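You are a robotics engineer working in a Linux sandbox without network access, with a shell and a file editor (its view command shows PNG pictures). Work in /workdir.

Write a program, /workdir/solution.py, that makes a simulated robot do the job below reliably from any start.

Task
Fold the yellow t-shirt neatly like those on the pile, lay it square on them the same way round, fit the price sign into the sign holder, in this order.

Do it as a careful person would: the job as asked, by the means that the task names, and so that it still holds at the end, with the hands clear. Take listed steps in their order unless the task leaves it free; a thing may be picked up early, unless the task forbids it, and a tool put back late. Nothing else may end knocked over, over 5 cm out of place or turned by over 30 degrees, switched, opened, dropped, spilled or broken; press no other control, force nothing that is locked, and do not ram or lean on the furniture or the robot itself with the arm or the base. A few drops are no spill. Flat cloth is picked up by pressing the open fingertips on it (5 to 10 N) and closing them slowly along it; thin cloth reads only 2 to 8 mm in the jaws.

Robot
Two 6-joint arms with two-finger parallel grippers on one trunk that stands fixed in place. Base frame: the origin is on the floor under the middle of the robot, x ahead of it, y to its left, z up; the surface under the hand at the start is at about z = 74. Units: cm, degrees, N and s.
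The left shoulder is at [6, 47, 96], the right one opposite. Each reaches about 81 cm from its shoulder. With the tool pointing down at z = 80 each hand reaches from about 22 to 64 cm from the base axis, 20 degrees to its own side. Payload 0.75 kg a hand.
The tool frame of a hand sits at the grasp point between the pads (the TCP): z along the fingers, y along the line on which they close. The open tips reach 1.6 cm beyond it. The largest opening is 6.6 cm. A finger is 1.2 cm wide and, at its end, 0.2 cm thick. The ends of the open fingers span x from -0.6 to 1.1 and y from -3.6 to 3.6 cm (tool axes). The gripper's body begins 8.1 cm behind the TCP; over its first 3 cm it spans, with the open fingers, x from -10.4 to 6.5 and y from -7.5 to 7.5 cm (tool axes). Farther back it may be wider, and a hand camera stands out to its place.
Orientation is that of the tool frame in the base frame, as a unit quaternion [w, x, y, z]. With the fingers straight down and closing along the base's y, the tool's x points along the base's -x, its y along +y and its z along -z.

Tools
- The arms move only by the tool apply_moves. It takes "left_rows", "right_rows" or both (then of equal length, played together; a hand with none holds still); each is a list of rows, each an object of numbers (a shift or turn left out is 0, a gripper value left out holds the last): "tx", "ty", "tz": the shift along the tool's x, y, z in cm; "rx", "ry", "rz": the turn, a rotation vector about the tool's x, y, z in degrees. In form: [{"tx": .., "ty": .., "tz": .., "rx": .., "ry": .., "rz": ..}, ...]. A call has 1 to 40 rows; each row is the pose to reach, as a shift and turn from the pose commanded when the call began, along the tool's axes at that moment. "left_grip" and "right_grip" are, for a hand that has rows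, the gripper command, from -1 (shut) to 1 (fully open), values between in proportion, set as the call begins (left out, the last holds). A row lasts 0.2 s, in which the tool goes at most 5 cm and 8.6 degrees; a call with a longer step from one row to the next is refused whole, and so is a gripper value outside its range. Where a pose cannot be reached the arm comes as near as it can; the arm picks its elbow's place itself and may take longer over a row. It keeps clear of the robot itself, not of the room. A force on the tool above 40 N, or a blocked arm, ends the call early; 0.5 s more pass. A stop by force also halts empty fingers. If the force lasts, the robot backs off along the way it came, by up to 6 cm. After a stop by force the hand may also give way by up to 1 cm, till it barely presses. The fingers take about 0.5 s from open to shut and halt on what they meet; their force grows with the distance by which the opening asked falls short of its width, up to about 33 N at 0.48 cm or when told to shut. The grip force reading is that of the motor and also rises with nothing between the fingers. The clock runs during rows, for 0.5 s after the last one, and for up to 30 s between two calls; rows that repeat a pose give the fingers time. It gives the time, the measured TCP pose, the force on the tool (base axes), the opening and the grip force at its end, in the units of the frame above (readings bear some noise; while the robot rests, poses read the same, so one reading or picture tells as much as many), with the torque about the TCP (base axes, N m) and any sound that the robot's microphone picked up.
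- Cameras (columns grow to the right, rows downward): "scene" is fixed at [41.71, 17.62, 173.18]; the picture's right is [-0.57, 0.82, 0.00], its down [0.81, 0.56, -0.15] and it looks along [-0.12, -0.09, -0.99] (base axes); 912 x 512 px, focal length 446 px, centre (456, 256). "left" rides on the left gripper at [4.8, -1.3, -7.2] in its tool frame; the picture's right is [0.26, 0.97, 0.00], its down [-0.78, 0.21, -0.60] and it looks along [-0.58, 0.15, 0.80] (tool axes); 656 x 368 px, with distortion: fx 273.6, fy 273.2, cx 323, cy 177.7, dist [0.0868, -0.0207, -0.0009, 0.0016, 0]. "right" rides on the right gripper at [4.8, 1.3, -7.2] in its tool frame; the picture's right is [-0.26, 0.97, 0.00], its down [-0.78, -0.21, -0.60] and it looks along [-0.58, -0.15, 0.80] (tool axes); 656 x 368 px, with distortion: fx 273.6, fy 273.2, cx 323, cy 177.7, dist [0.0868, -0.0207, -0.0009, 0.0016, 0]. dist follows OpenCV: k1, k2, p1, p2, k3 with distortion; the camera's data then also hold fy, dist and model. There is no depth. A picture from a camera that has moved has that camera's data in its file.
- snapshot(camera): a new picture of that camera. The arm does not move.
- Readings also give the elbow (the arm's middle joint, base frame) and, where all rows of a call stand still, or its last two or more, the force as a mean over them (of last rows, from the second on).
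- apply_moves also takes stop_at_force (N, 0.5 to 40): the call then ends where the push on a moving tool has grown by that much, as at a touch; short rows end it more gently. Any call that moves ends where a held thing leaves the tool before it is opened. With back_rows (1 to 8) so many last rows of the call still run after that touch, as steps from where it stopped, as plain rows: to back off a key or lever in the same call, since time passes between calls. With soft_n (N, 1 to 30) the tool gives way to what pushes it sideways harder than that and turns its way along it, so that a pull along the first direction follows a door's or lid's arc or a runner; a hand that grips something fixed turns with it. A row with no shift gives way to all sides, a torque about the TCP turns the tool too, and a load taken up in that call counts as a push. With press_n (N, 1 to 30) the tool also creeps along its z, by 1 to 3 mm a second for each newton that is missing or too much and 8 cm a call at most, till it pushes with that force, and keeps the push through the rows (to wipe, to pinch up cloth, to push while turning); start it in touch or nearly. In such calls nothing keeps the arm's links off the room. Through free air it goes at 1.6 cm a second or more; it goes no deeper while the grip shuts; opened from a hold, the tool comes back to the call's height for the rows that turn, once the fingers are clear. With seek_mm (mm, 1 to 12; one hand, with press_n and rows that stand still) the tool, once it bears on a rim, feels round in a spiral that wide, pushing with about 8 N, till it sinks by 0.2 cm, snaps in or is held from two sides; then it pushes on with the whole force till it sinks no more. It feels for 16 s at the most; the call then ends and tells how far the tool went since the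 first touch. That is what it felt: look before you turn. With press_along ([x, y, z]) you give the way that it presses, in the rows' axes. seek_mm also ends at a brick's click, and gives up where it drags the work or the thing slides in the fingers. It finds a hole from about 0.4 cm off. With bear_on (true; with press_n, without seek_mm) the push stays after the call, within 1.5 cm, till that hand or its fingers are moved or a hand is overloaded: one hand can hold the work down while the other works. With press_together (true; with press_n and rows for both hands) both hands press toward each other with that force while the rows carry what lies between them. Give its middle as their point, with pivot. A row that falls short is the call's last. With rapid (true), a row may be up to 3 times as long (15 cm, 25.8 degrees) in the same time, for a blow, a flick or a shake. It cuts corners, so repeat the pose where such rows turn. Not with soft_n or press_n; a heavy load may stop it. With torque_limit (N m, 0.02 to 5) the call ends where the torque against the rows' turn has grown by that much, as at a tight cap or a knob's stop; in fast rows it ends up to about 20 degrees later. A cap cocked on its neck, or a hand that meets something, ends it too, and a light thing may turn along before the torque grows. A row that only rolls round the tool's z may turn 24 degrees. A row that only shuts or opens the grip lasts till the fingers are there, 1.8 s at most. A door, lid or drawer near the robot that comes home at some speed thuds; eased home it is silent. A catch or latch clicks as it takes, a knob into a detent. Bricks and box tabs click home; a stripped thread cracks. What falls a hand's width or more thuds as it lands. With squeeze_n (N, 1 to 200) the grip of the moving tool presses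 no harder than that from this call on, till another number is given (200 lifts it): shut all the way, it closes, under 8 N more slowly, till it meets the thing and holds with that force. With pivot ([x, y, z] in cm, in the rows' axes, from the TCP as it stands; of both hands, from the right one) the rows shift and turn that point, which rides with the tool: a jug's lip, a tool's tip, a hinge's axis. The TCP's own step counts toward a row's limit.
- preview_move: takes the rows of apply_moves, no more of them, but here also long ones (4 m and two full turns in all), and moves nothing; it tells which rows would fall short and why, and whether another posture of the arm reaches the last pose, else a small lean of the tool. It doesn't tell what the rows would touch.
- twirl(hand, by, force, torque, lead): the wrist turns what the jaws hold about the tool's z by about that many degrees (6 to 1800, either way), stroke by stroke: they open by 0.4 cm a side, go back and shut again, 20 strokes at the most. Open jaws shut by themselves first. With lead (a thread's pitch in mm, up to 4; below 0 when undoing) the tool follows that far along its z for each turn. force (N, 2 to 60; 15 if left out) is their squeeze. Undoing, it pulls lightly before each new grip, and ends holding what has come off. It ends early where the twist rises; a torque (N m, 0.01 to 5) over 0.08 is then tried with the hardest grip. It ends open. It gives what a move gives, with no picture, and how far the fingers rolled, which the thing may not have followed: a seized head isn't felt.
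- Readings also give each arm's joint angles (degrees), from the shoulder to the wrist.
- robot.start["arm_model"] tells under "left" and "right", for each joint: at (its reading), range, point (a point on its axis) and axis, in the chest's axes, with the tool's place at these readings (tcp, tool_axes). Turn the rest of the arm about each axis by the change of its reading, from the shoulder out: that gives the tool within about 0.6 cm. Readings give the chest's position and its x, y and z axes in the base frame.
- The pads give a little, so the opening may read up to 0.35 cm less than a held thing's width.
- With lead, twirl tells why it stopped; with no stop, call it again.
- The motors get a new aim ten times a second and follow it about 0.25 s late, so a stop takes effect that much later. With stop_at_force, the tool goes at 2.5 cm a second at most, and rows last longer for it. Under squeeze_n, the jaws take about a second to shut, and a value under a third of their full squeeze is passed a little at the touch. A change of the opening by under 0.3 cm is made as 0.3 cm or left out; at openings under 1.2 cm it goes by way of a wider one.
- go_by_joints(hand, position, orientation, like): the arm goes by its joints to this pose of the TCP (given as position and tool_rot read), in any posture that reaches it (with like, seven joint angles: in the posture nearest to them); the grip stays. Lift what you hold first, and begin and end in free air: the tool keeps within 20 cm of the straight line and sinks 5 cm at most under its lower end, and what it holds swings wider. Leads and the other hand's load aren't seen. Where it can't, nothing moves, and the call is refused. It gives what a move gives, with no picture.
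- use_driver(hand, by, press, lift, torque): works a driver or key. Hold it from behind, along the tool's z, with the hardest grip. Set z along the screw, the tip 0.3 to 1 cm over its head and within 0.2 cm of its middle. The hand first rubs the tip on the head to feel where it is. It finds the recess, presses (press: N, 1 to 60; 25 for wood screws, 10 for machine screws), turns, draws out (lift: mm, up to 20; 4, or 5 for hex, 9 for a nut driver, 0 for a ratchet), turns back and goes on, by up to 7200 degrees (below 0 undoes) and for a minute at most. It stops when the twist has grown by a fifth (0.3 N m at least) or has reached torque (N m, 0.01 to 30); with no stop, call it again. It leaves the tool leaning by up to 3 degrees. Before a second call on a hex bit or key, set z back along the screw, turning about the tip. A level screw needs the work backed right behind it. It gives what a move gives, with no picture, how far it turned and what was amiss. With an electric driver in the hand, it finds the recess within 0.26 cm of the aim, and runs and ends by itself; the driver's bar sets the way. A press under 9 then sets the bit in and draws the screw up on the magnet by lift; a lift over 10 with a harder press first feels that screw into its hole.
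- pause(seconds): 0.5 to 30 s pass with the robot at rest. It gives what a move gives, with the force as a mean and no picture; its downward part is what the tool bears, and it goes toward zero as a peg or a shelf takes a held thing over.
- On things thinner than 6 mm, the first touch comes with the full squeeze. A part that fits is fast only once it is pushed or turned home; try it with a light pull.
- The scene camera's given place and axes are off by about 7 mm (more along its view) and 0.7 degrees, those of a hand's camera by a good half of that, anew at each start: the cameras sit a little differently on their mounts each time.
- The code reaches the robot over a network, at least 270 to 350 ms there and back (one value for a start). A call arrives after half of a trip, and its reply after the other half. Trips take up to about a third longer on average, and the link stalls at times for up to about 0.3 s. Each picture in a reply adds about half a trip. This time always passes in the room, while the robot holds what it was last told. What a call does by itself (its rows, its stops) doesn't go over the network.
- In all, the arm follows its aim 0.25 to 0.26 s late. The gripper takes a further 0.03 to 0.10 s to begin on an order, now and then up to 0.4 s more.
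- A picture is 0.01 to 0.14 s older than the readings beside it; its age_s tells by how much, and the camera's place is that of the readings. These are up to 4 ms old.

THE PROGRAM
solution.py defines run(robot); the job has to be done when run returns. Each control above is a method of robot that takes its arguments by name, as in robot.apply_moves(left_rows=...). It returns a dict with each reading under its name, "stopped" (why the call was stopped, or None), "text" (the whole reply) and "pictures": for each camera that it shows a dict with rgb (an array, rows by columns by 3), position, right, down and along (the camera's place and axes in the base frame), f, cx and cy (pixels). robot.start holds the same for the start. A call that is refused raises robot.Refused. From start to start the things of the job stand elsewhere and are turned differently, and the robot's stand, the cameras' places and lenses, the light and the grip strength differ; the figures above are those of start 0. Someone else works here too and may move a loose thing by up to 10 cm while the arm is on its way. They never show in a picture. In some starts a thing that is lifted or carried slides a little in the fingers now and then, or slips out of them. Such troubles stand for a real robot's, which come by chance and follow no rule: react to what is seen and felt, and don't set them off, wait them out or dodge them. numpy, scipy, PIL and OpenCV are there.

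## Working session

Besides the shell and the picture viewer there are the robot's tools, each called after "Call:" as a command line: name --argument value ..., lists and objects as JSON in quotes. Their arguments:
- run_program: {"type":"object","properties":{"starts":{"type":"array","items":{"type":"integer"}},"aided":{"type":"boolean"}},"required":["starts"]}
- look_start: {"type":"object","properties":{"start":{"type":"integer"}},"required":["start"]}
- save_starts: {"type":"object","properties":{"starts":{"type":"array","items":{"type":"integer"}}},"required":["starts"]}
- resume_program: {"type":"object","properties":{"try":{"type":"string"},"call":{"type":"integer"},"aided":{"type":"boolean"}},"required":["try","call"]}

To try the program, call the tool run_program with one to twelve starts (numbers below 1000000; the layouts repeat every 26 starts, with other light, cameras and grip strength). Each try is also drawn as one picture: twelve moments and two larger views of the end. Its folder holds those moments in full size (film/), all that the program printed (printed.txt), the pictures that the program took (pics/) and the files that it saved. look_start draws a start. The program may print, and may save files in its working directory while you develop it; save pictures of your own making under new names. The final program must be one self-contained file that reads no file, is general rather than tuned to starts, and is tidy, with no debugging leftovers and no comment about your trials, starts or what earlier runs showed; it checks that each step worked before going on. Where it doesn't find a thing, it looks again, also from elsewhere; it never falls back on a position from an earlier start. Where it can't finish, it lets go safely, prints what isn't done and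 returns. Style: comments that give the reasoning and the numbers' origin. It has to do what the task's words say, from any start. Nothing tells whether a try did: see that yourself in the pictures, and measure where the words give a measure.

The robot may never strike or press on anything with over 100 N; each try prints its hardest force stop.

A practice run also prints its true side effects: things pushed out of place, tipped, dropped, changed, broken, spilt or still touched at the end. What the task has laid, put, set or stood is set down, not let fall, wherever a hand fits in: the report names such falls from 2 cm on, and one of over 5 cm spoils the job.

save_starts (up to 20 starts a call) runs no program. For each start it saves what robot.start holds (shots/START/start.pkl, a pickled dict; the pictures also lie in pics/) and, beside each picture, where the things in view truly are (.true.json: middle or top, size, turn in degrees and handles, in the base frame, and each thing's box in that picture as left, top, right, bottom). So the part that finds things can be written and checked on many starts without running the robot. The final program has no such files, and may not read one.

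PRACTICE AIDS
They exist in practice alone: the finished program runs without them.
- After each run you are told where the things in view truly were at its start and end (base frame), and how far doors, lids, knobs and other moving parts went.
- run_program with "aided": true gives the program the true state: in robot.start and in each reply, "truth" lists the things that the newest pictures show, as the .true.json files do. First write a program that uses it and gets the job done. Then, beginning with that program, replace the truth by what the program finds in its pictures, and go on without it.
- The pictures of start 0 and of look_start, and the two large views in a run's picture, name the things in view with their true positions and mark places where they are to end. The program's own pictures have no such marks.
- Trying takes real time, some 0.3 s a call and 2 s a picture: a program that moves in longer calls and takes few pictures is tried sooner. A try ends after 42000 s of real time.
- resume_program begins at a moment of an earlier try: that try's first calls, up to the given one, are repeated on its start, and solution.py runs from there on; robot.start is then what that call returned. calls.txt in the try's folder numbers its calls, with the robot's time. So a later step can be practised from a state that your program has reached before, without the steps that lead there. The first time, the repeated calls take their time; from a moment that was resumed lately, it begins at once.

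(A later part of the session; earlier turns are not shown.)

View /workdir/view/a.jpg

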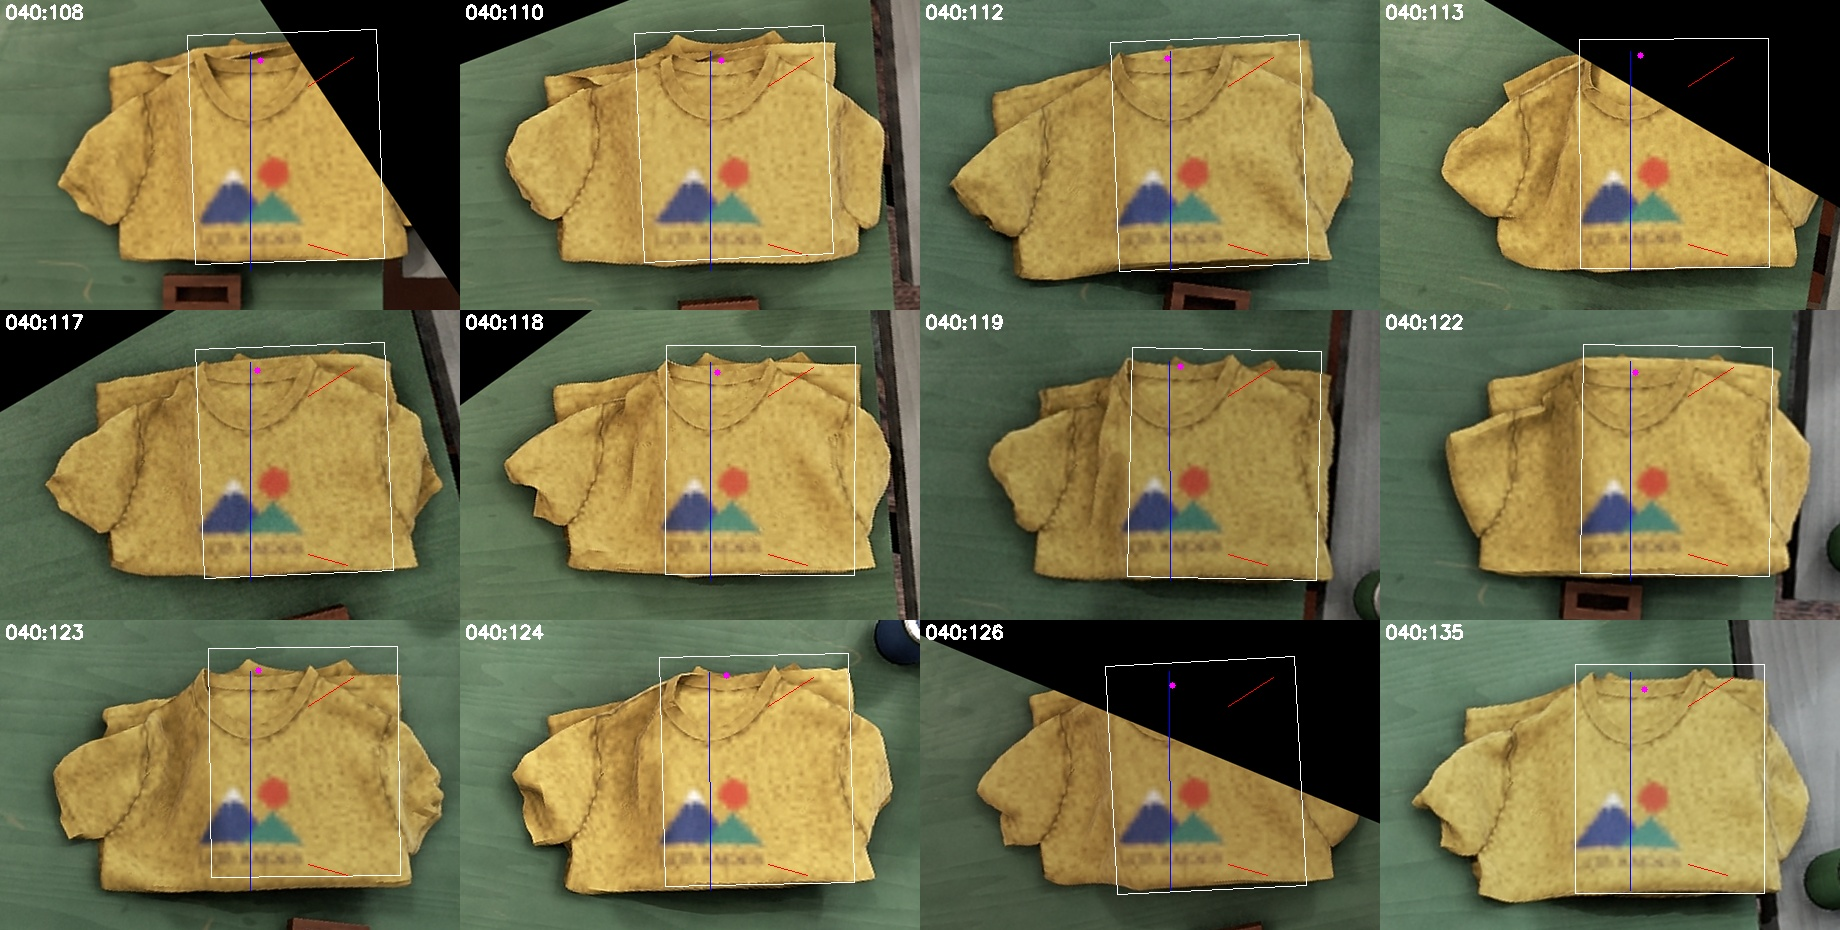

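```bash
cd /workdir && cat src/p5.py
```

```text
# ---------------------------------------------------------------- the job

SIDES = {"left": 1, "right": -1}


class Grip(NamedTuple):
    """A pinch of cloth: where, the hand's heading, the jaws' opening, the shift for another try,
    the least tilt of the hand, its roll, which lowers the finger on its right, and how thick
    a good hold reads at least."""
    spot: np.ndarray
    heading: float
    jaws: float
    shift: np.ndarray
    tilt: float = 0.0
    roll: float = 0.0
    thick: float = HELD


class Job:
    def __init__(self, robot):
        self.robot, self.arms = robot, Arms(robot)
        self.camera_error = ()
        self.room = self.home = self.last_view = None
        self.heap_moved = False
        self.taken_at = {}          # for each hand that holds something, the pose it took it in

    # ------------------------------------------------------------ looking

    def picture(self, camera):
        return self.robot.snapshot(camera=camera)["pictures"][camera]

    def scene(self):
        return View(self.picture("scene"), *self.camera_error)

    def hand_view(self, hand):
        picture = self.picture(hand)
        (read, read_turn), (true, true_turn) = self.arms.reading(hand), self.arms.pose(hand)
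        turn, lens = true_turn * read_turn.inv(), np.array(picture["position"]) - read
        return View(picture, true + turn.apply(lens) - read - lens, turn)

    def views(self, *spots):
        """The scene with the hands out of it; then, if more is asked for, each spot from a hand."""
        self.arms.park()
        self.last_view = self.scene()
        yield self.last_view
        for spot in spots:
            hand = min(HANDS, key=lambda hand: distance(hand, spot))
            # The camera sees past the fingers best some 20 cm ahead of a hand held this high.
            out = way(bearing(hand, spot)) * max(distance(hand, spot) - 20, 24)
            self.arms.go(hand, radial(hand, at(SHOULDER[hand] + out, 112), 10), jaws=6.6, hold=2)
            view = self.hand_view(hand)
            self.arms.park()
            yield view

    def search(self, finder, *spots):
        return next((found for found in map(finder, self.views(*spots)) if found is not None), None)

    def find(self, what, finder, *spots):
        found = self.search(finder, *spots)
        if found is None:
            raise Trouble(f"the {what} is not to be seen")
        return found

    def disturbed(self):
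        """Whether there now is cloth where the last look showed bare table: someone has moved it."""
        bare = ndimage.binary_erosion(Chart.of(self.last_view, "table", TABLE) > 0.5, iterations=3)
        view = self.scene()
        # The darkest sides of the arms may take on any hue.
        area = np.sum(bare & (Chart.of(view, "cloth", TABLE) > 0.5) & (Chart.of(view, "light", TABLE) > -0.5)) * Chart.STEP ** 2
        log('DISTURBED', area)  #DEV
        return area > 12

    def calibrate(self):
        """Show the shut fingertips to the scene camera, to make arms and camera agree."""
        arms, picture = self.arms, self.picture("scene")
        empty, sightings = View(picture), []
        # Wrists bent down and up by turns, which tells the forearm's error from the waist's.
        for count, (z, dx, dy, least) in enumerate([(104, 8, 10, 30), (104, -4, 10, 30), (94, -4, 10, 85), (94, 8, 10, 85),
                                                    (98, 2, 14, 85), (108, 2, 7, 60)]):
            if count >= 4 and all(sum(seen[0] == hand for seen in sightings) >= 3 for hand in HANDS):
                break
            axis = empty.axes[2]
            middle = np.clip(empty.position + axis * (z - empty.position[2]) / axis[2], (36, -6, z), (46, 12, z))
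            poses = {}
            for hand, side in SIDES.items():
                point = middle + vec(dx, dy * side, 0)
                # Seen from less than 60 degrees off its length, the gripper hides its fingertips.
                tilts = [tilt for tilt in range(least, 90, 5)
                         if aim(bearing(hand, point), tilt).apply(UP) @ unit(point - empty.position) < 0.5]
                poses[hand] = leaned(hand, point, aim(bearing(hand, point), min(tilts, default=90)))
            arms.move({hand: [pose] for hand, pose in poses.items()}, dict.fromkeys(HANDS, 0), hold=2)
            view = self.scene()
            for hand in HANDS:
                point, turn = arms.reading(hand)
                tip = point + TIP * turn.apply(UP)
                offset = fingertip_offset(view, empty, tip, turn.apply(UP))
                if offset is not None:
                    sightings.append((hand, (point, turn), view.project(tip + offset)))
        self.camera_error, errors = fit_errors(picture, sightings)
        log('CAL', len(sightings), self.camera_error[0], self.camera_error[1].as_rotvec(degrees=True), *errors.values())  #DEV
        for hand in HANDS:
            arms.set_errors(hand, errors[hand])

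    def survey(self):
        """Find the holder, the sign and the pile, and map the table."""
        self.arms.park()
        self.calibrate()
        ahead = [vec(x, y, 0) for x in (40, 60) for y in (-15, 15)]
        holder = self.find("sign holder", find_holder, *ahead)
        sign = self.find("sign", lambda view: find_sign(view, holder), holder(-10), holder(-10, -12), holder(10))
        self.home = self.find("pile", find_pile, *ahead[::-1])
        self.room = Room(self.last_view, holder, sign, self.home)
        log('SURVEY', holder, sign, self.home, 'edge', self.room.edge)  #DEV

    def check_things(self):
        """Note where pile and sign are in the last view, in case someone has moved them."""
        room, view = self.room, self.last_view
        room.sign, pile = find_sign(view, room.holder) or room.sign, find_pile(view, room.pile)
        if pile and not pile.near(room.pile, 1.5, 8):
            log('PILE MOVED', room.pile, pile)  #DEV
            self.home = Place(self.home.origin + pile.origin - room.pile.origin,
                              self.home.heading + pile.heading - room.pile.heading)
            room.pile = pile

    def hover(self, points):
        """Bring the hands over these points. False if things were moved since the last look."""
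        self.arms.move({hand: [radial(hand, at(point, 93))] for hand, point in points.items()})
        return not self.disturbed()

    def look_again(self):
        next(self.views())
        self.check_things()

    # ------------------------------------------------------------ the pile

    def drag(self, hand, start, shift, turn, jaws):
        """Press the open fingertips on something and draw it along by friction, turning it."""
        arms, heading = self.arms, bearing(hand, start + shift / 2)
        shift = shift + 0.6 * unit(shift)         # the soft arm ends about that short
        steps = [(start + shift * share, heading + turn * (share - 0.5)) for share in np.linspace(0, 1, 7)]
        tilt = next((tilt for tilt in range(10, 47, 3) if all(posture(hand, *touching(*step, tilt))[0] > 1 for step in steps)), 47)
        poses = [touching(*step, tilt) for step in steps]
        arms.touch_down({hand: poses[0]}, {hand: jaws})
        arms.press(hand, 8)
        off = arms.aimed[hand][0] - poses[0][0]
        arms.go(hand, *[(point + off, rotation) for point, rotation in poses[1:]], step=1, hold=1, **arms.pressing(hand, 8))
        arms.lift([hand], 8)

    def bring_pile(self):
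        """Draw the pile to where both hands reach it."""
        room = self.room
        for count in range(5):
            _, stroke = room.plan(self.home)
            log('PLAN', _, stroke)  #DEV
            if stroke is None:
                return
            if self.hover({stroke.hand: stroke.start}):
                self.drag(stroke.hand, at(stroke.start, PILE_TOP), stroke.shift, stroke.pile.heading - room.pile.heading, 6.6)
                room.pile = self.find("pile", lambda view: find_pile(view, stroke.pile), stroke.pile.origin)
                log('PILE want', stroke.pile, 'got', room.pile, room.lay_cost(room.pile.origin, room.pile.heading))  #DEV
                if room.lay_cost(room.pile.origin, room.pile.heading) < 2.5 + 1.5 * count and room.return_cost(self.home) < 10:
                    return
            else:
                self.look_again()
        # Stretched arms still lay the shirt well up to a cost of about 20.
        if room.lay_cost(room.pile.origin, room.pile.heading) > 25:
            raise Trouble("the pile does not come within reach")

    def push_pile(self):
        """Push the pile homeward by its lowest shirt; pressing on top would only shift the new one."""
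        arms, room = self.arms, self.room
        if self.home.near(room.pile, *MAY_STAY) or room.push_home(self.home) is None:
            return
        rim = room.pile.to_base(Likeness.POINTS)
        stack = self.find("pile", lambda view: Likeness(view, room.pile) if view.sees(rim).mean() > 0.55 else None, room.pile.origin)
        for _ in range(8):
            stroke = None if self.home.near(room.pile, *MAY_STAY) else room.push_home(self.home)
            if stroke is None:
                break
            log('PUSH', stroke)  #DEV
            hand, along = stroke.hand, unit(stroke.shift)
            length = np.linalg.norm(stroke.shift) + 0.5      # the soft arm ends about that short
            points = [at(stroke.start + along * s, TABLE + 1.3) for s in (*np.linspace(-RUN_UP, length, 5), length - 2.5)]
            poses = [touching(point, *level(hand, point, stroke.heading, 25)) for point in points]
            if self.hover({hand: points[0]}):
                arms.go(hand, leaned(hand, poses[0][0] + UP * 9, poses[0][1]), jaws=0)
                arms.go(hand, (poses[0][0] + UP * 7 - at(arms.lag(hand), 0), poses[0][1]))
                arms.go(hand, (arms.aimed[hand][0] - UP * 7, poses[0][1]), step=2)
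                lag = arms.lag(hand)
                arms.go(hand, *[(point - lag, turn) for point, turn in poses], step=1)
                arms.lift([hand], 10)
            room.pile = self.find("pile", lambda view: stack.find(view, stroke.pile), stroke.pile.origin)
            log('PILE want', stroke.pile, 'got', room.pile, 'home', self.home)  #DEV

    def return_pile(self):
        self.push_pile()
        if not self.home.near(self.room.pile, 4.5, 28):
            raise Trouble("the pile cannot be pushed home")

    # ------------------------------------------------------------ the shirt

    def find_shirt(self):
        """The points that the loose shirt covers, from a view that shows all of it."""
        def whole(view):
            cloth = loose_cloth(view, self.room.pile)
            return cloth if cloth is not None and whole_in_view(view, cloth) else None

        self.look_again()
        part = loose_cloth(self.last_view, self.room.pile)
        if part is not None and whole_in_view(self.last_view, part):
            return part
        spots = [] if part is None else [part.mean(0)]
        return self.find("shirt", whole, *spots, vec(52, 35, 0), vec(42, 22, 0), vec(60, 20, 0))

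    def slide_heap(self, middle, spots, goal):
        """Slide the heap by its top till the right sleeve's spot is at the goal, the other left of it."""
        arms = self.arms
        turn = Rot.from_euler("z", wrap(80 - heading_of(spots["left"] - spots["right"])), degrees=True)
        point, lean = radial("left", at(middle, TABLE + 2.6))
        arms.go("left", (point + UP * 6, lean), (point, lean), jaws=6.6, step=3)
        arms.set_jaws({"left": 0})
        end = leaned("left", at(goal + turn.apply(middle - spots["right"]), TABLE + 3.5), turn * aim(bearing("left", point)))
        for _ in range(3):                        # the loose folds give, which the robot reports as a loss
            if arms.go("left", end, step=3):
                break
        arms.set_jaws({"left": 4.3})
        arms.lift(["left"], 14)

    def tow(self, spot, goal):
        """Draw a sleeve's end over the table with the left hand."""
        self.pinch({"left": Grip(spot, bearing("left", spot), 4, -1.2 * way(bearing("left", spot)))})
        turn = self.arms.aimed["left"][1]
        self.carry({"left": [leaned("left", at(point, TABLE + 3.5), turn) for point in (spot, goal)]}, step=2)
        self.release(["left"], 3)

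    def place_heap(self, pile):
        """Get the heap clear of a pile at that place, and both sleeves' ends within reach. Gives these."""
        for count in range(5):
            cloth = self.find_shirt()
            # As first found, the right cuff stands open, and its top seems to stick out farthest.
            room, (right, left) = self.room.with_things(pile=pile), sleeve_ends(cloth, 0 if self.heap_moved else -25)
            # A fold of the heap lies on the left sleeve, from 2 cm behind its end on.
            ends = Place(left, heading_of(left - right) - 90)
            spots = {"right": right + 1.5 * ends.left, "left": ends(0.5, -1.2)}
            spare, goal = min(room.pinch_room(hand, spot) for hand, spot in spots.items()), room.heap_place()
            miss = np.linalg.norm(spots["right"] - goal)
            log('HEAP', len(cloth) / 16, cloth.mean(0), *spots.values(), spare, room.to_pile(cloth).min(), goal)  #DEV
            spots = self.cheat(spots, cloth)  #DEV
            if (spare > -0.7 * count and room.to_pile(cloth).min() > -count) or miss < 2:
                return spots
            if self.heap_moved and room.pinch_room("left", spots["right"]) > -2 and miss < 16:
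                if self.hover({"left": spots["right"]}):
                    self.tow(spots["right"], goal)
            elif self.hover({"left": cloth.mean(0)}):
                self.slide_heap(cloth.mean(0), spots, goal)
                self.heap_moved = True
        raise Trouble("the shirt's sleeves do not come within reach")

    def pinch(self, grips):
        """Press the open fingertips on the cloth and shut them along it, hand after hand.
        Gives the headings that the hands came to have."""
        arms, headings = self.arms, {}
        for count in range(4):
            poses = {}
            for hand, grip in grips.items():
                spot = at(grip.spot, self.room.height(grip.spot) + 0.3)
                headings[hand], tilt = level(hand, spot, grip.heading, grip.tilt)
                poses[hand] = swung(touching(spot, headings[hand], tilt), spot, way(headings[hand]), grip.roll)
            arms.touch_down(poses, {hand: grip.jaws for hand, grip in grips.items()})
            for hand in grips:
                arms.press(hand, 6)
                arms.set_jaws({hand: 1.3}, **arms.pressing(hand, 6))
                self.shut_on_cloth(hand)
            self.taken_at.update(poses)
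            # After a miss the fingers try again close by, opened wider. In the end a thin hold has to do.
            grips = {hand: grip._replace(spot=grip.spot + grip.shift, jaws=min(grip.jaws + 0.7, 6.6))
                     for hand, grip in grips.items() if arms.opening(hand) < (grip.thick if count < 2 else HELD)}
< truncated lines 281-290 >
...       arms.play({hand: [(point - 0.3 * UP, turn)]}, {hand: 0})
        out = [(arms.opening(hand), arms.reply[hand + "_grip_force"])]  #DEV
        for ease in (0.1, 0.1, 0.3):
            if arms.reply[hand + "_grip_force"] > 14:
                break
            arms.set_jaws({hand: arms.opening(hand) + ease})
            arms.set_jaws({hand: 0})
            out.append((arms.opening(hand), arms.reply[hand + "_grip_force"]))  #DEV
        log('GRIP', hand, out)  #DEV

    def check_hold(self, hands=HANDS):
        if any(self.arms.opening(hand) < HELD for hand in hands):
            raise Slip("the shirt slipped from the fingers")

    def carry(self, routes, **options):
        """Move the hands with the cloth in them."""
        self.arms.move(routes, stops=1, **options)
        self.check_hold(routes)
        # The soft arms trail by up to 5 cm.
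        if any(np.linalg.norm(self.arms.pose(hand)[0] - poses[-1][0]) > 7 for hand, poses in routes.items()):
            raise Trouble("the arms do not get through with the shirt")

    def lead(self, stages, pose):
        """Carry cloth through stages, each a point for each hand's fingertips. What a hand misses
        at one stage is made up for at the next, so that both keep level with each other."""
        arms, extra = self.arms, dict.fromkeys(HANDS, 0)
        for stage in stages:
            self.carry({hand: [pose(hand, point + extra[hand])] for hand, point in stage.items()}, step=2.5)
            extra = {hand: np.clip(extra[hand] + point - arms.tip(hand), -3.5, 3.5) for hand, point in stage.items()}
            log('   miss', *[arms.tip(hand) - point for hand, point in stage.items()])  #DEV
            self.peek()  #DEV

    def release(self, hands, jaws):
        self.arms.set_jaws(dict.fromkeys(hands, jaws))
        self.arms.lift(hands, 9, step=3)
        self.taken_at.clear()

    def leave_fold(self, outward):
        """Let go of a fold so that the open fingers stroke it flat as they leave it."""
        arms = self.arms
        arms.set_jaws(dict.fromkeys(HANDS, 2.5))
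        arms.move({hand: [(point + 3.5 * outward + 0.9 * UP, turn)] for hand, (point, turn) in arms.aimed.items()}, step=1.5)
        self.release(HANDS, 2.5)

    def let_go(self):
        """Put whatever is held back where it was taken, and clear the hands."""
        arms = self.arms
        held = {hand: pose for hand, pose in self.taken_at.items()
                if arms.opening(hand) > HELD and arms.reply[hand + "_grip_force"] > 2}
        if held:
            arms.move({hand: [leaned(hand, at(point, max(arms.pose(hand)[0][2], point[2] + 5)), turn)]
                       for hand, (point, turn) in held.items()}, step=3)
            arms.move({hand: [(point + UP, turn)] for hand, (point, turn) in held.items()}, step=2, stop_at_force=15)
            self.release(list(held), 6.6)
        arms.park()

    def lift_heap(self):
        """Take the heap by both sleeves' ends, and draw them out of it."""
        for _ in range(4):
            spots = self.place_heap(self.room.pile)
            if self.hover(spots):
                break
        across = unit(spots["left"] - spots["right"])
        self.pinch({hand: Grip(spots[hand], heading_of(across), 4, -0.7 * side * across) for hand, side in SIDES.items()})
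        # The heap's bulk lies on the shoulders, and would wrap round them if they were lifted
        # straight up. Drawn ahead, low and taut, they come out from under it. The right hand has
        # to clear the pile.
        line = Place(spots["left"], -12)
        span = np.linalg.norm(spots["left"] - spots["right"])
        self.carry({"left": [carrying("left", line(ahead, 0, z), 15) for ahead, z in ((1, 79), (8, 82), (18, 88), (18, 96))],
                    "right": [carrying("right", line(ahead, -width, z), 15)
                              for ahead, width, z in ((1, span, 87), (8, span / 2 + 18, 89), (18, 42, 91), (18, 43, 96))]}, step=3)

    def lift_sleeves(self, hem):
        """Take the shirt up again by its sleeves, where they were laid. Gives half the hands' span."""
        room, spots = self.room, {}
        for hand, side in SIDES.items():
            sleeve = hem.to_base(combinations(np.arange(23, 35, 0.5), SPREAD_FROM[1] + side * np.arange(14, SLEEVE - 0.5, 0.5), [TABLE]))

            def end(view):
                # Well within the cloth, as far out as there is room for a pinch, and near the hands' line.
                solid = np.all([view.sample("cloth", sleeve + way(heading)) > 0.5 for heading in range(0, 360, 60)], 0)
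                points = sleeve[solid & (room.pinch_room(hand, sleeve) > -2)]
                own = hem.to_own(points)
                return points[(side * own[:, 1] - 0.2 * np.abs(own[:, 0] - 28.5)).argmax()] if len(points) > 8 else None

            spots[hand] = self.find(f"shirt's {hand} sleeve", end, sleeve.mean(0))
        log('SLEEVES', *[hem.to_own(spot) for spot in spots.values()])  #DEV
        self.hover(spots)
        self.pinch({hand: Grip(spots[hand], hem.heading + 90, 4, -0.7 * side * hem.left) for hand, side in SIDES.items()})
        self.carry({hand: [carrying(hand, at(spot, 96), 15)] for hand, spot in spots.items()}, step=3)
        return np.linalg.norm(spots["left"] - spots["right"]) / 2

    def shake_out(self, hem, half_span):
        """Shake the shirt out as it hangs by its sleeves, and lay it down face up, its hem there."""
        arms, room, middle = self.arms, self.room, Place(hem(*SPREAD_FROM), hem.heading)

        def routes(*path):
            points = {hand: [middle(ahead, half_span * side, z) for ahead, z in path] for hand, side in SIDES.items()}
            return {hand: [carrying(hand, at(point, max(point[2], room.height(point, 3) + 4)), 15) for point in points[hand]]
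                    for hand in HANDS}

        self.carry(routes((12, 117)))
        arms.play(routes(*[(ahead, 117) for ahead in (16, 18, 14, 9, 6, 10, 15, 18, 14, 10, 7, 5, 4, 3)]), rapid=True)
        self.carry(routes((0, 115)), hold=5)
        # The hem hangs 26 to 33 cm under the hands. It has to land early in either case, for cloth
        # that is still slack at the end falls back over the chest in a roll.
        self.carry(routes((-3, 109), (-1.5, 106), (1.5, 99.5), (9, 94), (26, 83), (29.5, 80)), step=3)
        self.release(HANDS, 4)

    def over_seams(self, line):
        """Bring the hands over the side seams of the shirt that should lie at about that line.
        Gives the line as it is seen; None if the shirt doesn't lie flat."""
        for _ in range(5):
            line = self.search(lambda view: find_flat(view, line), line(-10))
            if line is None:
                break
            self.check_things()
            spots = {hand: line(0, SEAM * side) for hand, side in SIDES.items()}
            beyond = distance("right", spots["right"]) - 70
            if beyond > 2:
                shift = -line.left * (beyond + 1)
                if self.hover({"left": spots["right"]}):
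                    self.tow(spots["right"], spots["right"] + shift)
                    line = Place(line.origin + shift, line.heading)
            elif self.hover(spots):
                return line
        return None

    def spread_and_double(self):
        """Spread the shirt out and double it. It is spread anew if it doesn't come to lie flat, and
        put back where it was taken if a hand loses it."""
        hem = None
        for _ in range(6):
            try:
                if hem is None:
                    self.lift_heap()
                    _, place = self.room.flat_place()
                    log('FLAT PLAN', place)  #DEV
                    self.shake_out(place, SLEEVE)
                    hem = place
                line = self.over_seams(Place(hem(HALF), hem.heading))
                if line:
                    return self.double(line)
                self.shake_out(hem, self.lift_sleeves(hem))
            except Slip:
                log('SLIP')  #DEV
                self.let_go()
        raise Trouble("the shirt does not lie spread out")

    def double(self, line):
        """Lift the shirt by its side seams, at that line across it, and lay it down doubled."""
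        room = self.room
        # The left hand creeps ahead by 0.5 cm as it presses. Front and back together read 0.24 cm or
        # more; if it holds the front alone, the back sags and draws the left side into a pleat.
        headings = self.pinch({"left": Grip(line(-0.5, SEAM + 0.3), line.heading + 90, 3.5, -0.3 * line.ahead, thick=0.225),
                               "right": Grip(line(0, 0.3 - SEAM), line.heading + 90, 3.5, 0.4 * line.left, thick=0.16)})
        fold = Place(room.pile(*DOUBLED), room.pile.heading)
        log('DOUBLED PLAN', fold, room.pile)  #DEV

        def pose(hand, point, place=fold):
            # The hands turn with the shirt, lest they curl its sides.
            return carrying(hand, point, 35, headings[hand] + place.heading - line.heading - bearing(hand, point))

        def stages(place, *path):
            # The left side comes down beside the pile.
            return [{hand: place(along, SEAM * side + 0.3, PILE_TOP + z - 2.5 * (hand == "left")) for hand, side in SIDES.items()}
                    for along, z in path]

        # Both halves must hang free, although a rising arm trails by 5 cm.
        self.carry({hand: [pose(hand, stage[hand], line) for stage in stages(line, (3, 11), (6, 34))] for hand in HANDS}, step=3.5)
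        self.carry({hand: [pose(hand, point)] for hand, point in stages(fold, (TRAIL, 32))[0].items()}, step=3.5, hold=3)
        self.lead(stages(fold, (TRAIL, 26), (TRAIL, 20), (TRAIL - 6, 16), (12, 9.5), (5.5, 4), (3, 2.3), (0.8, 1.8)), pose)
        self.leave_fold(-fold.ahead)
        return fold

    def has_hem(self, fold):
        """Raise the right hand in an arc about the left one. If it holds the hem as well as the
        shoulder, that draws the hem's left corner in, and bare table shows where it lay."""
        arms = self.arms
        point, turn = arms.aimed["right"]
        corner = fold.to_base(combinations(np.arange(17, 25, 0.25), np.arange(9, 20, 0.25), [TABLE]))
        corner = corner[self.last_view.sample("cloth", corner) > 0.5]
        self.carry({"right": [leaned("right", point + UP * z - fold.ahead * back, turn) for z, back in ((5, 0.5), (10, 2))]}, step=2.5)
        bared = np.sum(self.scene().sample("table", corner) > 0.5) / 16
        log('HEM', len(corner) / 16, bared, arms.opening("right"), arms.pose("right")[0] - point)  #DEV
        # Where the corner is out of view, the thickness tells: the shoulder alone reads 0.33 at most.
        if bared > 3 if len(corner) > 400 else arms.opening("right") > 0.35:
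            return True
        self.carry({"right": [(point + UP * z - fold.ahead * back, turn) for z, back in ((4, 0.5), (0.6, 0))]}, step=2)
        return False

    def take_crease(self, fold):
        """Pinch the doubled shirt at both ends of its right crease. Gives the spots and the hands' headings."""
        arms, pile = self.arms, self.room.pile
        for _ in range(4):
            fold = self.search(lambda view: find_doubled(view, fold), fold(11))
            if fold is None:
                raise Trouble("the shirt does not lie neatly doubled")
            neck = Place(fold(NECK), fold.heading)
            neck = find_collar(self.last_view, neck, PILE_TOP + 1.4) or neck
            # The left hand's fingers would slide off the pile's end.
            near = max(NEAR_PINCH, -9.7 - pile.to_own(fold.origin)[0])
            spots = {"right": neck(FAR_PINCH - NECK, -CREASE), "left": fold(near, -CREASE)}
            if self.hover(spots):
                break
        # The jaws close across the crease, which forms it. Fingers that both rest on the top sheets
        # leave the hem behind; so the right hand is turned and rolled till one bears on the hem.
        # The other one keeps 1 cm clear of the collar, which it would drag along.
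        far = Grip(spots["right"], fold.heading + 33, 5.4, -1.2 * fold.ahead, 35, 6)
        headings = self.pinch({"right": far, "left": Grip(spots["left"], fold.heading - 15, 4, 1.2 * fold.ahead, 45)})
        spots = {hand: arms.tip(hand) for hand in HANDS}
        log('HELD AT', *[fold.to_own(self.arms.tip(hand)) for hand in HANDS], *[pile.to_own(self.arms.tip(hand)) for hand in HANDS], headings)  #DEV
        for ahead, left in ((0.5, -0.5), (-0.9, -1), (1.2, -0.8)):
            if self.has_hem(fold):
                break
            arms.set_jaws({"right": far.jaws})
            headings.update(self.pinch({"right": far._replace(spot=far.spot + ahead * fold.ahead + left * fold.left)}))
            spots["right"] = arms.tip("right")
        return spots, headings

    def lay(self, spots, headings, path, higher, ahead):
        """Hang the doubled shirt from its right crease and lay it on the pile in a Z."""
        pile = self.room.pile

        def pose(hand, point):
            # A hand that twisted would pleat the cloth. Both lean away from each other.
            toward, tilt = (-45, 50) if hand == "left" else (-5, 35)
            lean = Rot.from_rotvec(way(headings[hand] + toward - 90) * tilt, degrees=True)
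            return leaned(hand, carrying(hand, point)[0], lean * aim(headings[hand]))

        def stages(*path):
            # The fold's end hangs lower than the collar's. The left hand makes up for that, which
            # swings the lower edge toward it; so both hands keep ahead while they are high.
            return [{hand: pile(pile.to_own(spots[hand])[0] + ahead * high, left, PILE_TOP + z + higher * high * (hand == "left"))
                     for hand in HANDS} for left, z in path for high in [ramp(z, 2, 10.8)]]

        self.carry({hand: [pose(hand, at(spots[hand], PILE_TOP + 13))] for hand in HANDS}, step=2.5, hold=1)
        self.carry({hand: [pose(hand, stage[hand]) for stage in stages((-1, 25), (path[0][0], 38))] for hand in HANDS}, step=3.5, hold=2)
        # The left sleeve and flap go down leftward, the front back over them, the right flap under it.
        self.lead(stages(*path), pose)

    def fold_shirt(self):
        room = self.room
        cost, stroke = room.plan(self.home)
        if room.with_things(sign=room.sign_aside()).plan(self.home)[0] < cost - 4:
            self.stand_sign(room.sign_aside(), self.pick_sign()[1])
            cost, stroke = room.plan(self.home)
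        if stroke:
            self.place_heap(stroke.pile)
        self.bring_pile()
        self.finish(*self.take_crease(self.spread_and_double()))
        state(self, 'laid', room.pile)  #DEV
        self.inspect()  #DEV
        if not self.search(lambda view: packet_is_neat(view, room.pile) or None, room.pile.origin):
            raise Trouble("the shirt does not lie neatly folded and square on the pile")
```

```bash
cd /workdir && cat dev/e30.py && cat final.sh mk.sh && cat src/p1.py
```

```text
Job.inspect=lambda s:None
def peek(s):
    s.k=getattr(s,'k',0)+1
    if s.k in getattr(s,'peeks',()): s.scene(); log('PEEK',s.k)
Job.peek=peek
CHORD=[(8,12.3),(4,10),(-3,5),(-5.6,2.9),(-5.6,2.9)]
ARC=[(5.5,13.8),(1,11.5),(-2.5,7.8),(-5.6,2.9),(-5.6,2.9)]
DRAG=[(-6.5,33),(-6.5,27.5),(-1.5,22.2),(3,17.3),(7,17.3),(11,17.3)]
SLIP=[(-3.5,33),(-3.5,28),(1,23.4),(5.5,18.7)]
V=[(DRAG+[(10.6,13.2)]+CHORD,1.0,1.0),
   (SLIP+[(10.4,13.2),(10.4,13.2)]+CHORD,2.2,1.8),
   (SLIP+[(9,14.8),(9,14.8)]+ARC,1.5,1.3),
   (DRAG+[(9,15)]+ARC,2.2,1.8),
   (DRAG+[(9.5,14.4)]+CHORD,0,0.3)]
def finish(s,spots,headings):
    P=s.room.pile; first=int(abs(s.home.origin[0]*100))%5
    for k in range(5):
        n=(first+k)%5; s.k=0; s.peeks=(len(V[n][0])-5,len(V[n][0])-3)
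        s.lay(spots,headings,*V[n])
        s.scene(); log('HELD%d'%n,k); rel(P)
        s.picture('left'); s.picture('right')
    s.leave_fold(-P.left)
Job.finish=finish
def main(robot):
    job=Job(robot); job.survey()
    job.attempt('fold',job.fold_shirt)
#!/bin/sh
cd /workdir; cat src/p1.py src/p2.py src/p3.py src/p4.py src/p5.py src/p6.py | grep -v '#DEV' > ${1:-solution.py}
#!/bin/sh
cd /workdir; cat src/p1.py src/p2.py src/p3.py src/p4.py src/p5.py src/p6.py src/dev.py dev/$1.py > solution.py
"""Fold the yellow t-shirt, lay it on the pile, then fit the price sign into its holder.

Units are cm, degrees and N, in the base frame. A "heading" is an angle about the vertical,
0 being straight ahead.
"""
import copy
from typing import NamedTuple

import cv2
import numpy as np
from scipy import ndimage
from scipy.optimize import least_squares, minimize
from scipy.spatial.transform import Rotation as Rot

TABLE = 74.0
HANDS = ("left", "right")
SHOULDER = {"left": np.array([6.0, 47.0, 96.0]), "right": np.array([6.0, -47.0, 96.0])}
UP = np.array([0.0, 0.0, 1.0])
TIP = 1.6                       # the fingertips' reach beyond the TCP
HELD = 0.08                     # cloth in the jaws reads 0.12 cm or more, empty jaws 0.05 at most

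# Sizes of the things, as measured on them.
PILE_LONG, PILE_WIDE, PILE_TOP = 22.9, 18.9, 78.2
STACK_TOP = 81.5                # with the folded shirt on it
SIGN_WIDE, SIGN_THICK, SIGN_HIGH = 5.0, 1.2, 5.0
HOLDER_LONG, HOLDER_WIDE, HOLDER_TOP = 8.1, 4.3, 76.0
SLOT_FLOOR = 74.6
MAY_STAY = (3.6, 22.0)          # a pile moved and turned by less is safely within 5 cm and 30 degrees

# The shirt is doubled across first, on the pile. Both long folds then come from one move: it hangs
# from its right crease and is laid on the pile again with a turn of direction at the left crease.
HALF = 22.2                     # from the hem to the pinches that leave the hem level with the shoulders
NECK = 21.8                     # from the cross fold to the neck then
SEAM = 14.1                     # from the middle to the pinches at the side seams, 1.8 cm inside them
SLEEVE = 22.3                   # from the middle to the pinches at the sleeves' ends
SPREAD_FROM = (-1.0, -2.5)      # the hands' line, about the hem: it lands that much ahead and to the left
CREASE = 8.1                    # from the middle to the long folds, which bulge by 1 cm more
NEAR_PINCH, FAR_PINCH = 2.0, 19.8   # from the cross fold to the left and the right hand's pinch
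TRAIL = 25.5                    # the doubled shirt is laid over this way, so that it trails flat
DOUBLED = (-11.2, CREASE - 4.7)  # its fold's middle on the pile: both pinches have the pile under them


class Trouble(Exception):
    """A step did not work; the message says what was seen or felt."""


class Slip(Trouble):
    """The shirt has left the fingers."""


# ---------------------------------------------------------------- geometry

def vec(*values):
    return np.array(values, float)


def at(point, z):
    """The point moved to height z."""
    return vec(point[0], point[1], z)


def unit(v):
    return v / np.linalg.norm(v)


def way(heading):
    angle = np.radians(heading)
    return np.stack([np.cos(angle), np.sin(angle), 0 * angle], -1)


def heading_of(v):
    return np.degrees(np.arctan2(v[..., 1], v[..., 0]))


def wrap(angle):
    return (angle + 180) % 360 - 180


def nearest_turn(angle, target, period=180):
    """The angle, plus whole periods, that is nearest to the target."""
    return angle + period * round((target - angle) / period)


def ramp(x, zero, one):
    return np.clip((x - zero) / (one - zero), 0, 1)


def combinations(*ranges):
    return np.stack(np.meshgrid(*ranges, indexing="ij"), -1).reshape(-1, len(ranges)).astype(float)


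class Place:
    """A point on the table with a heading: the frame in which a flat thing is described."""

    def __init__(self, origin, heading):
        self.origin, self.heading = at(origin, 0), float(heading)
        self.ahead, self.left = way(heading), way(heading + 90)

    def __call__(self, ahead, left=0.0, z=0.0):
        return self.origin + self.ahead * ahead + self.left * left + UP * z

    def to_base(self, points):
        return self.origin + points @ np.array([self.ahead, self.left, UP])

    def to_own(self, points):
        return (points - self.origin) @ np.array([self.ahead, self.left, UP]).T

    def gap(self, other):
        """How far another place is from this one, and by how much it is turned."""
        return np.linalg.norm(other.origin - self.origin), abs(wrap(other.heading - self.heading))

    def near(self, other, cm, degrees):
        return bool(np.all(np.array(self.gap(other)) <= (cm, degrees)))

    def outside(self, points, long, wide):
        """How far points lie outside a rectangle about the origin; negative within it."""
        own = np.abs(self.to_own(points))
        return np.maximum(own[..., 0] - long / 2, own[..., 1] - wide / 2)
```

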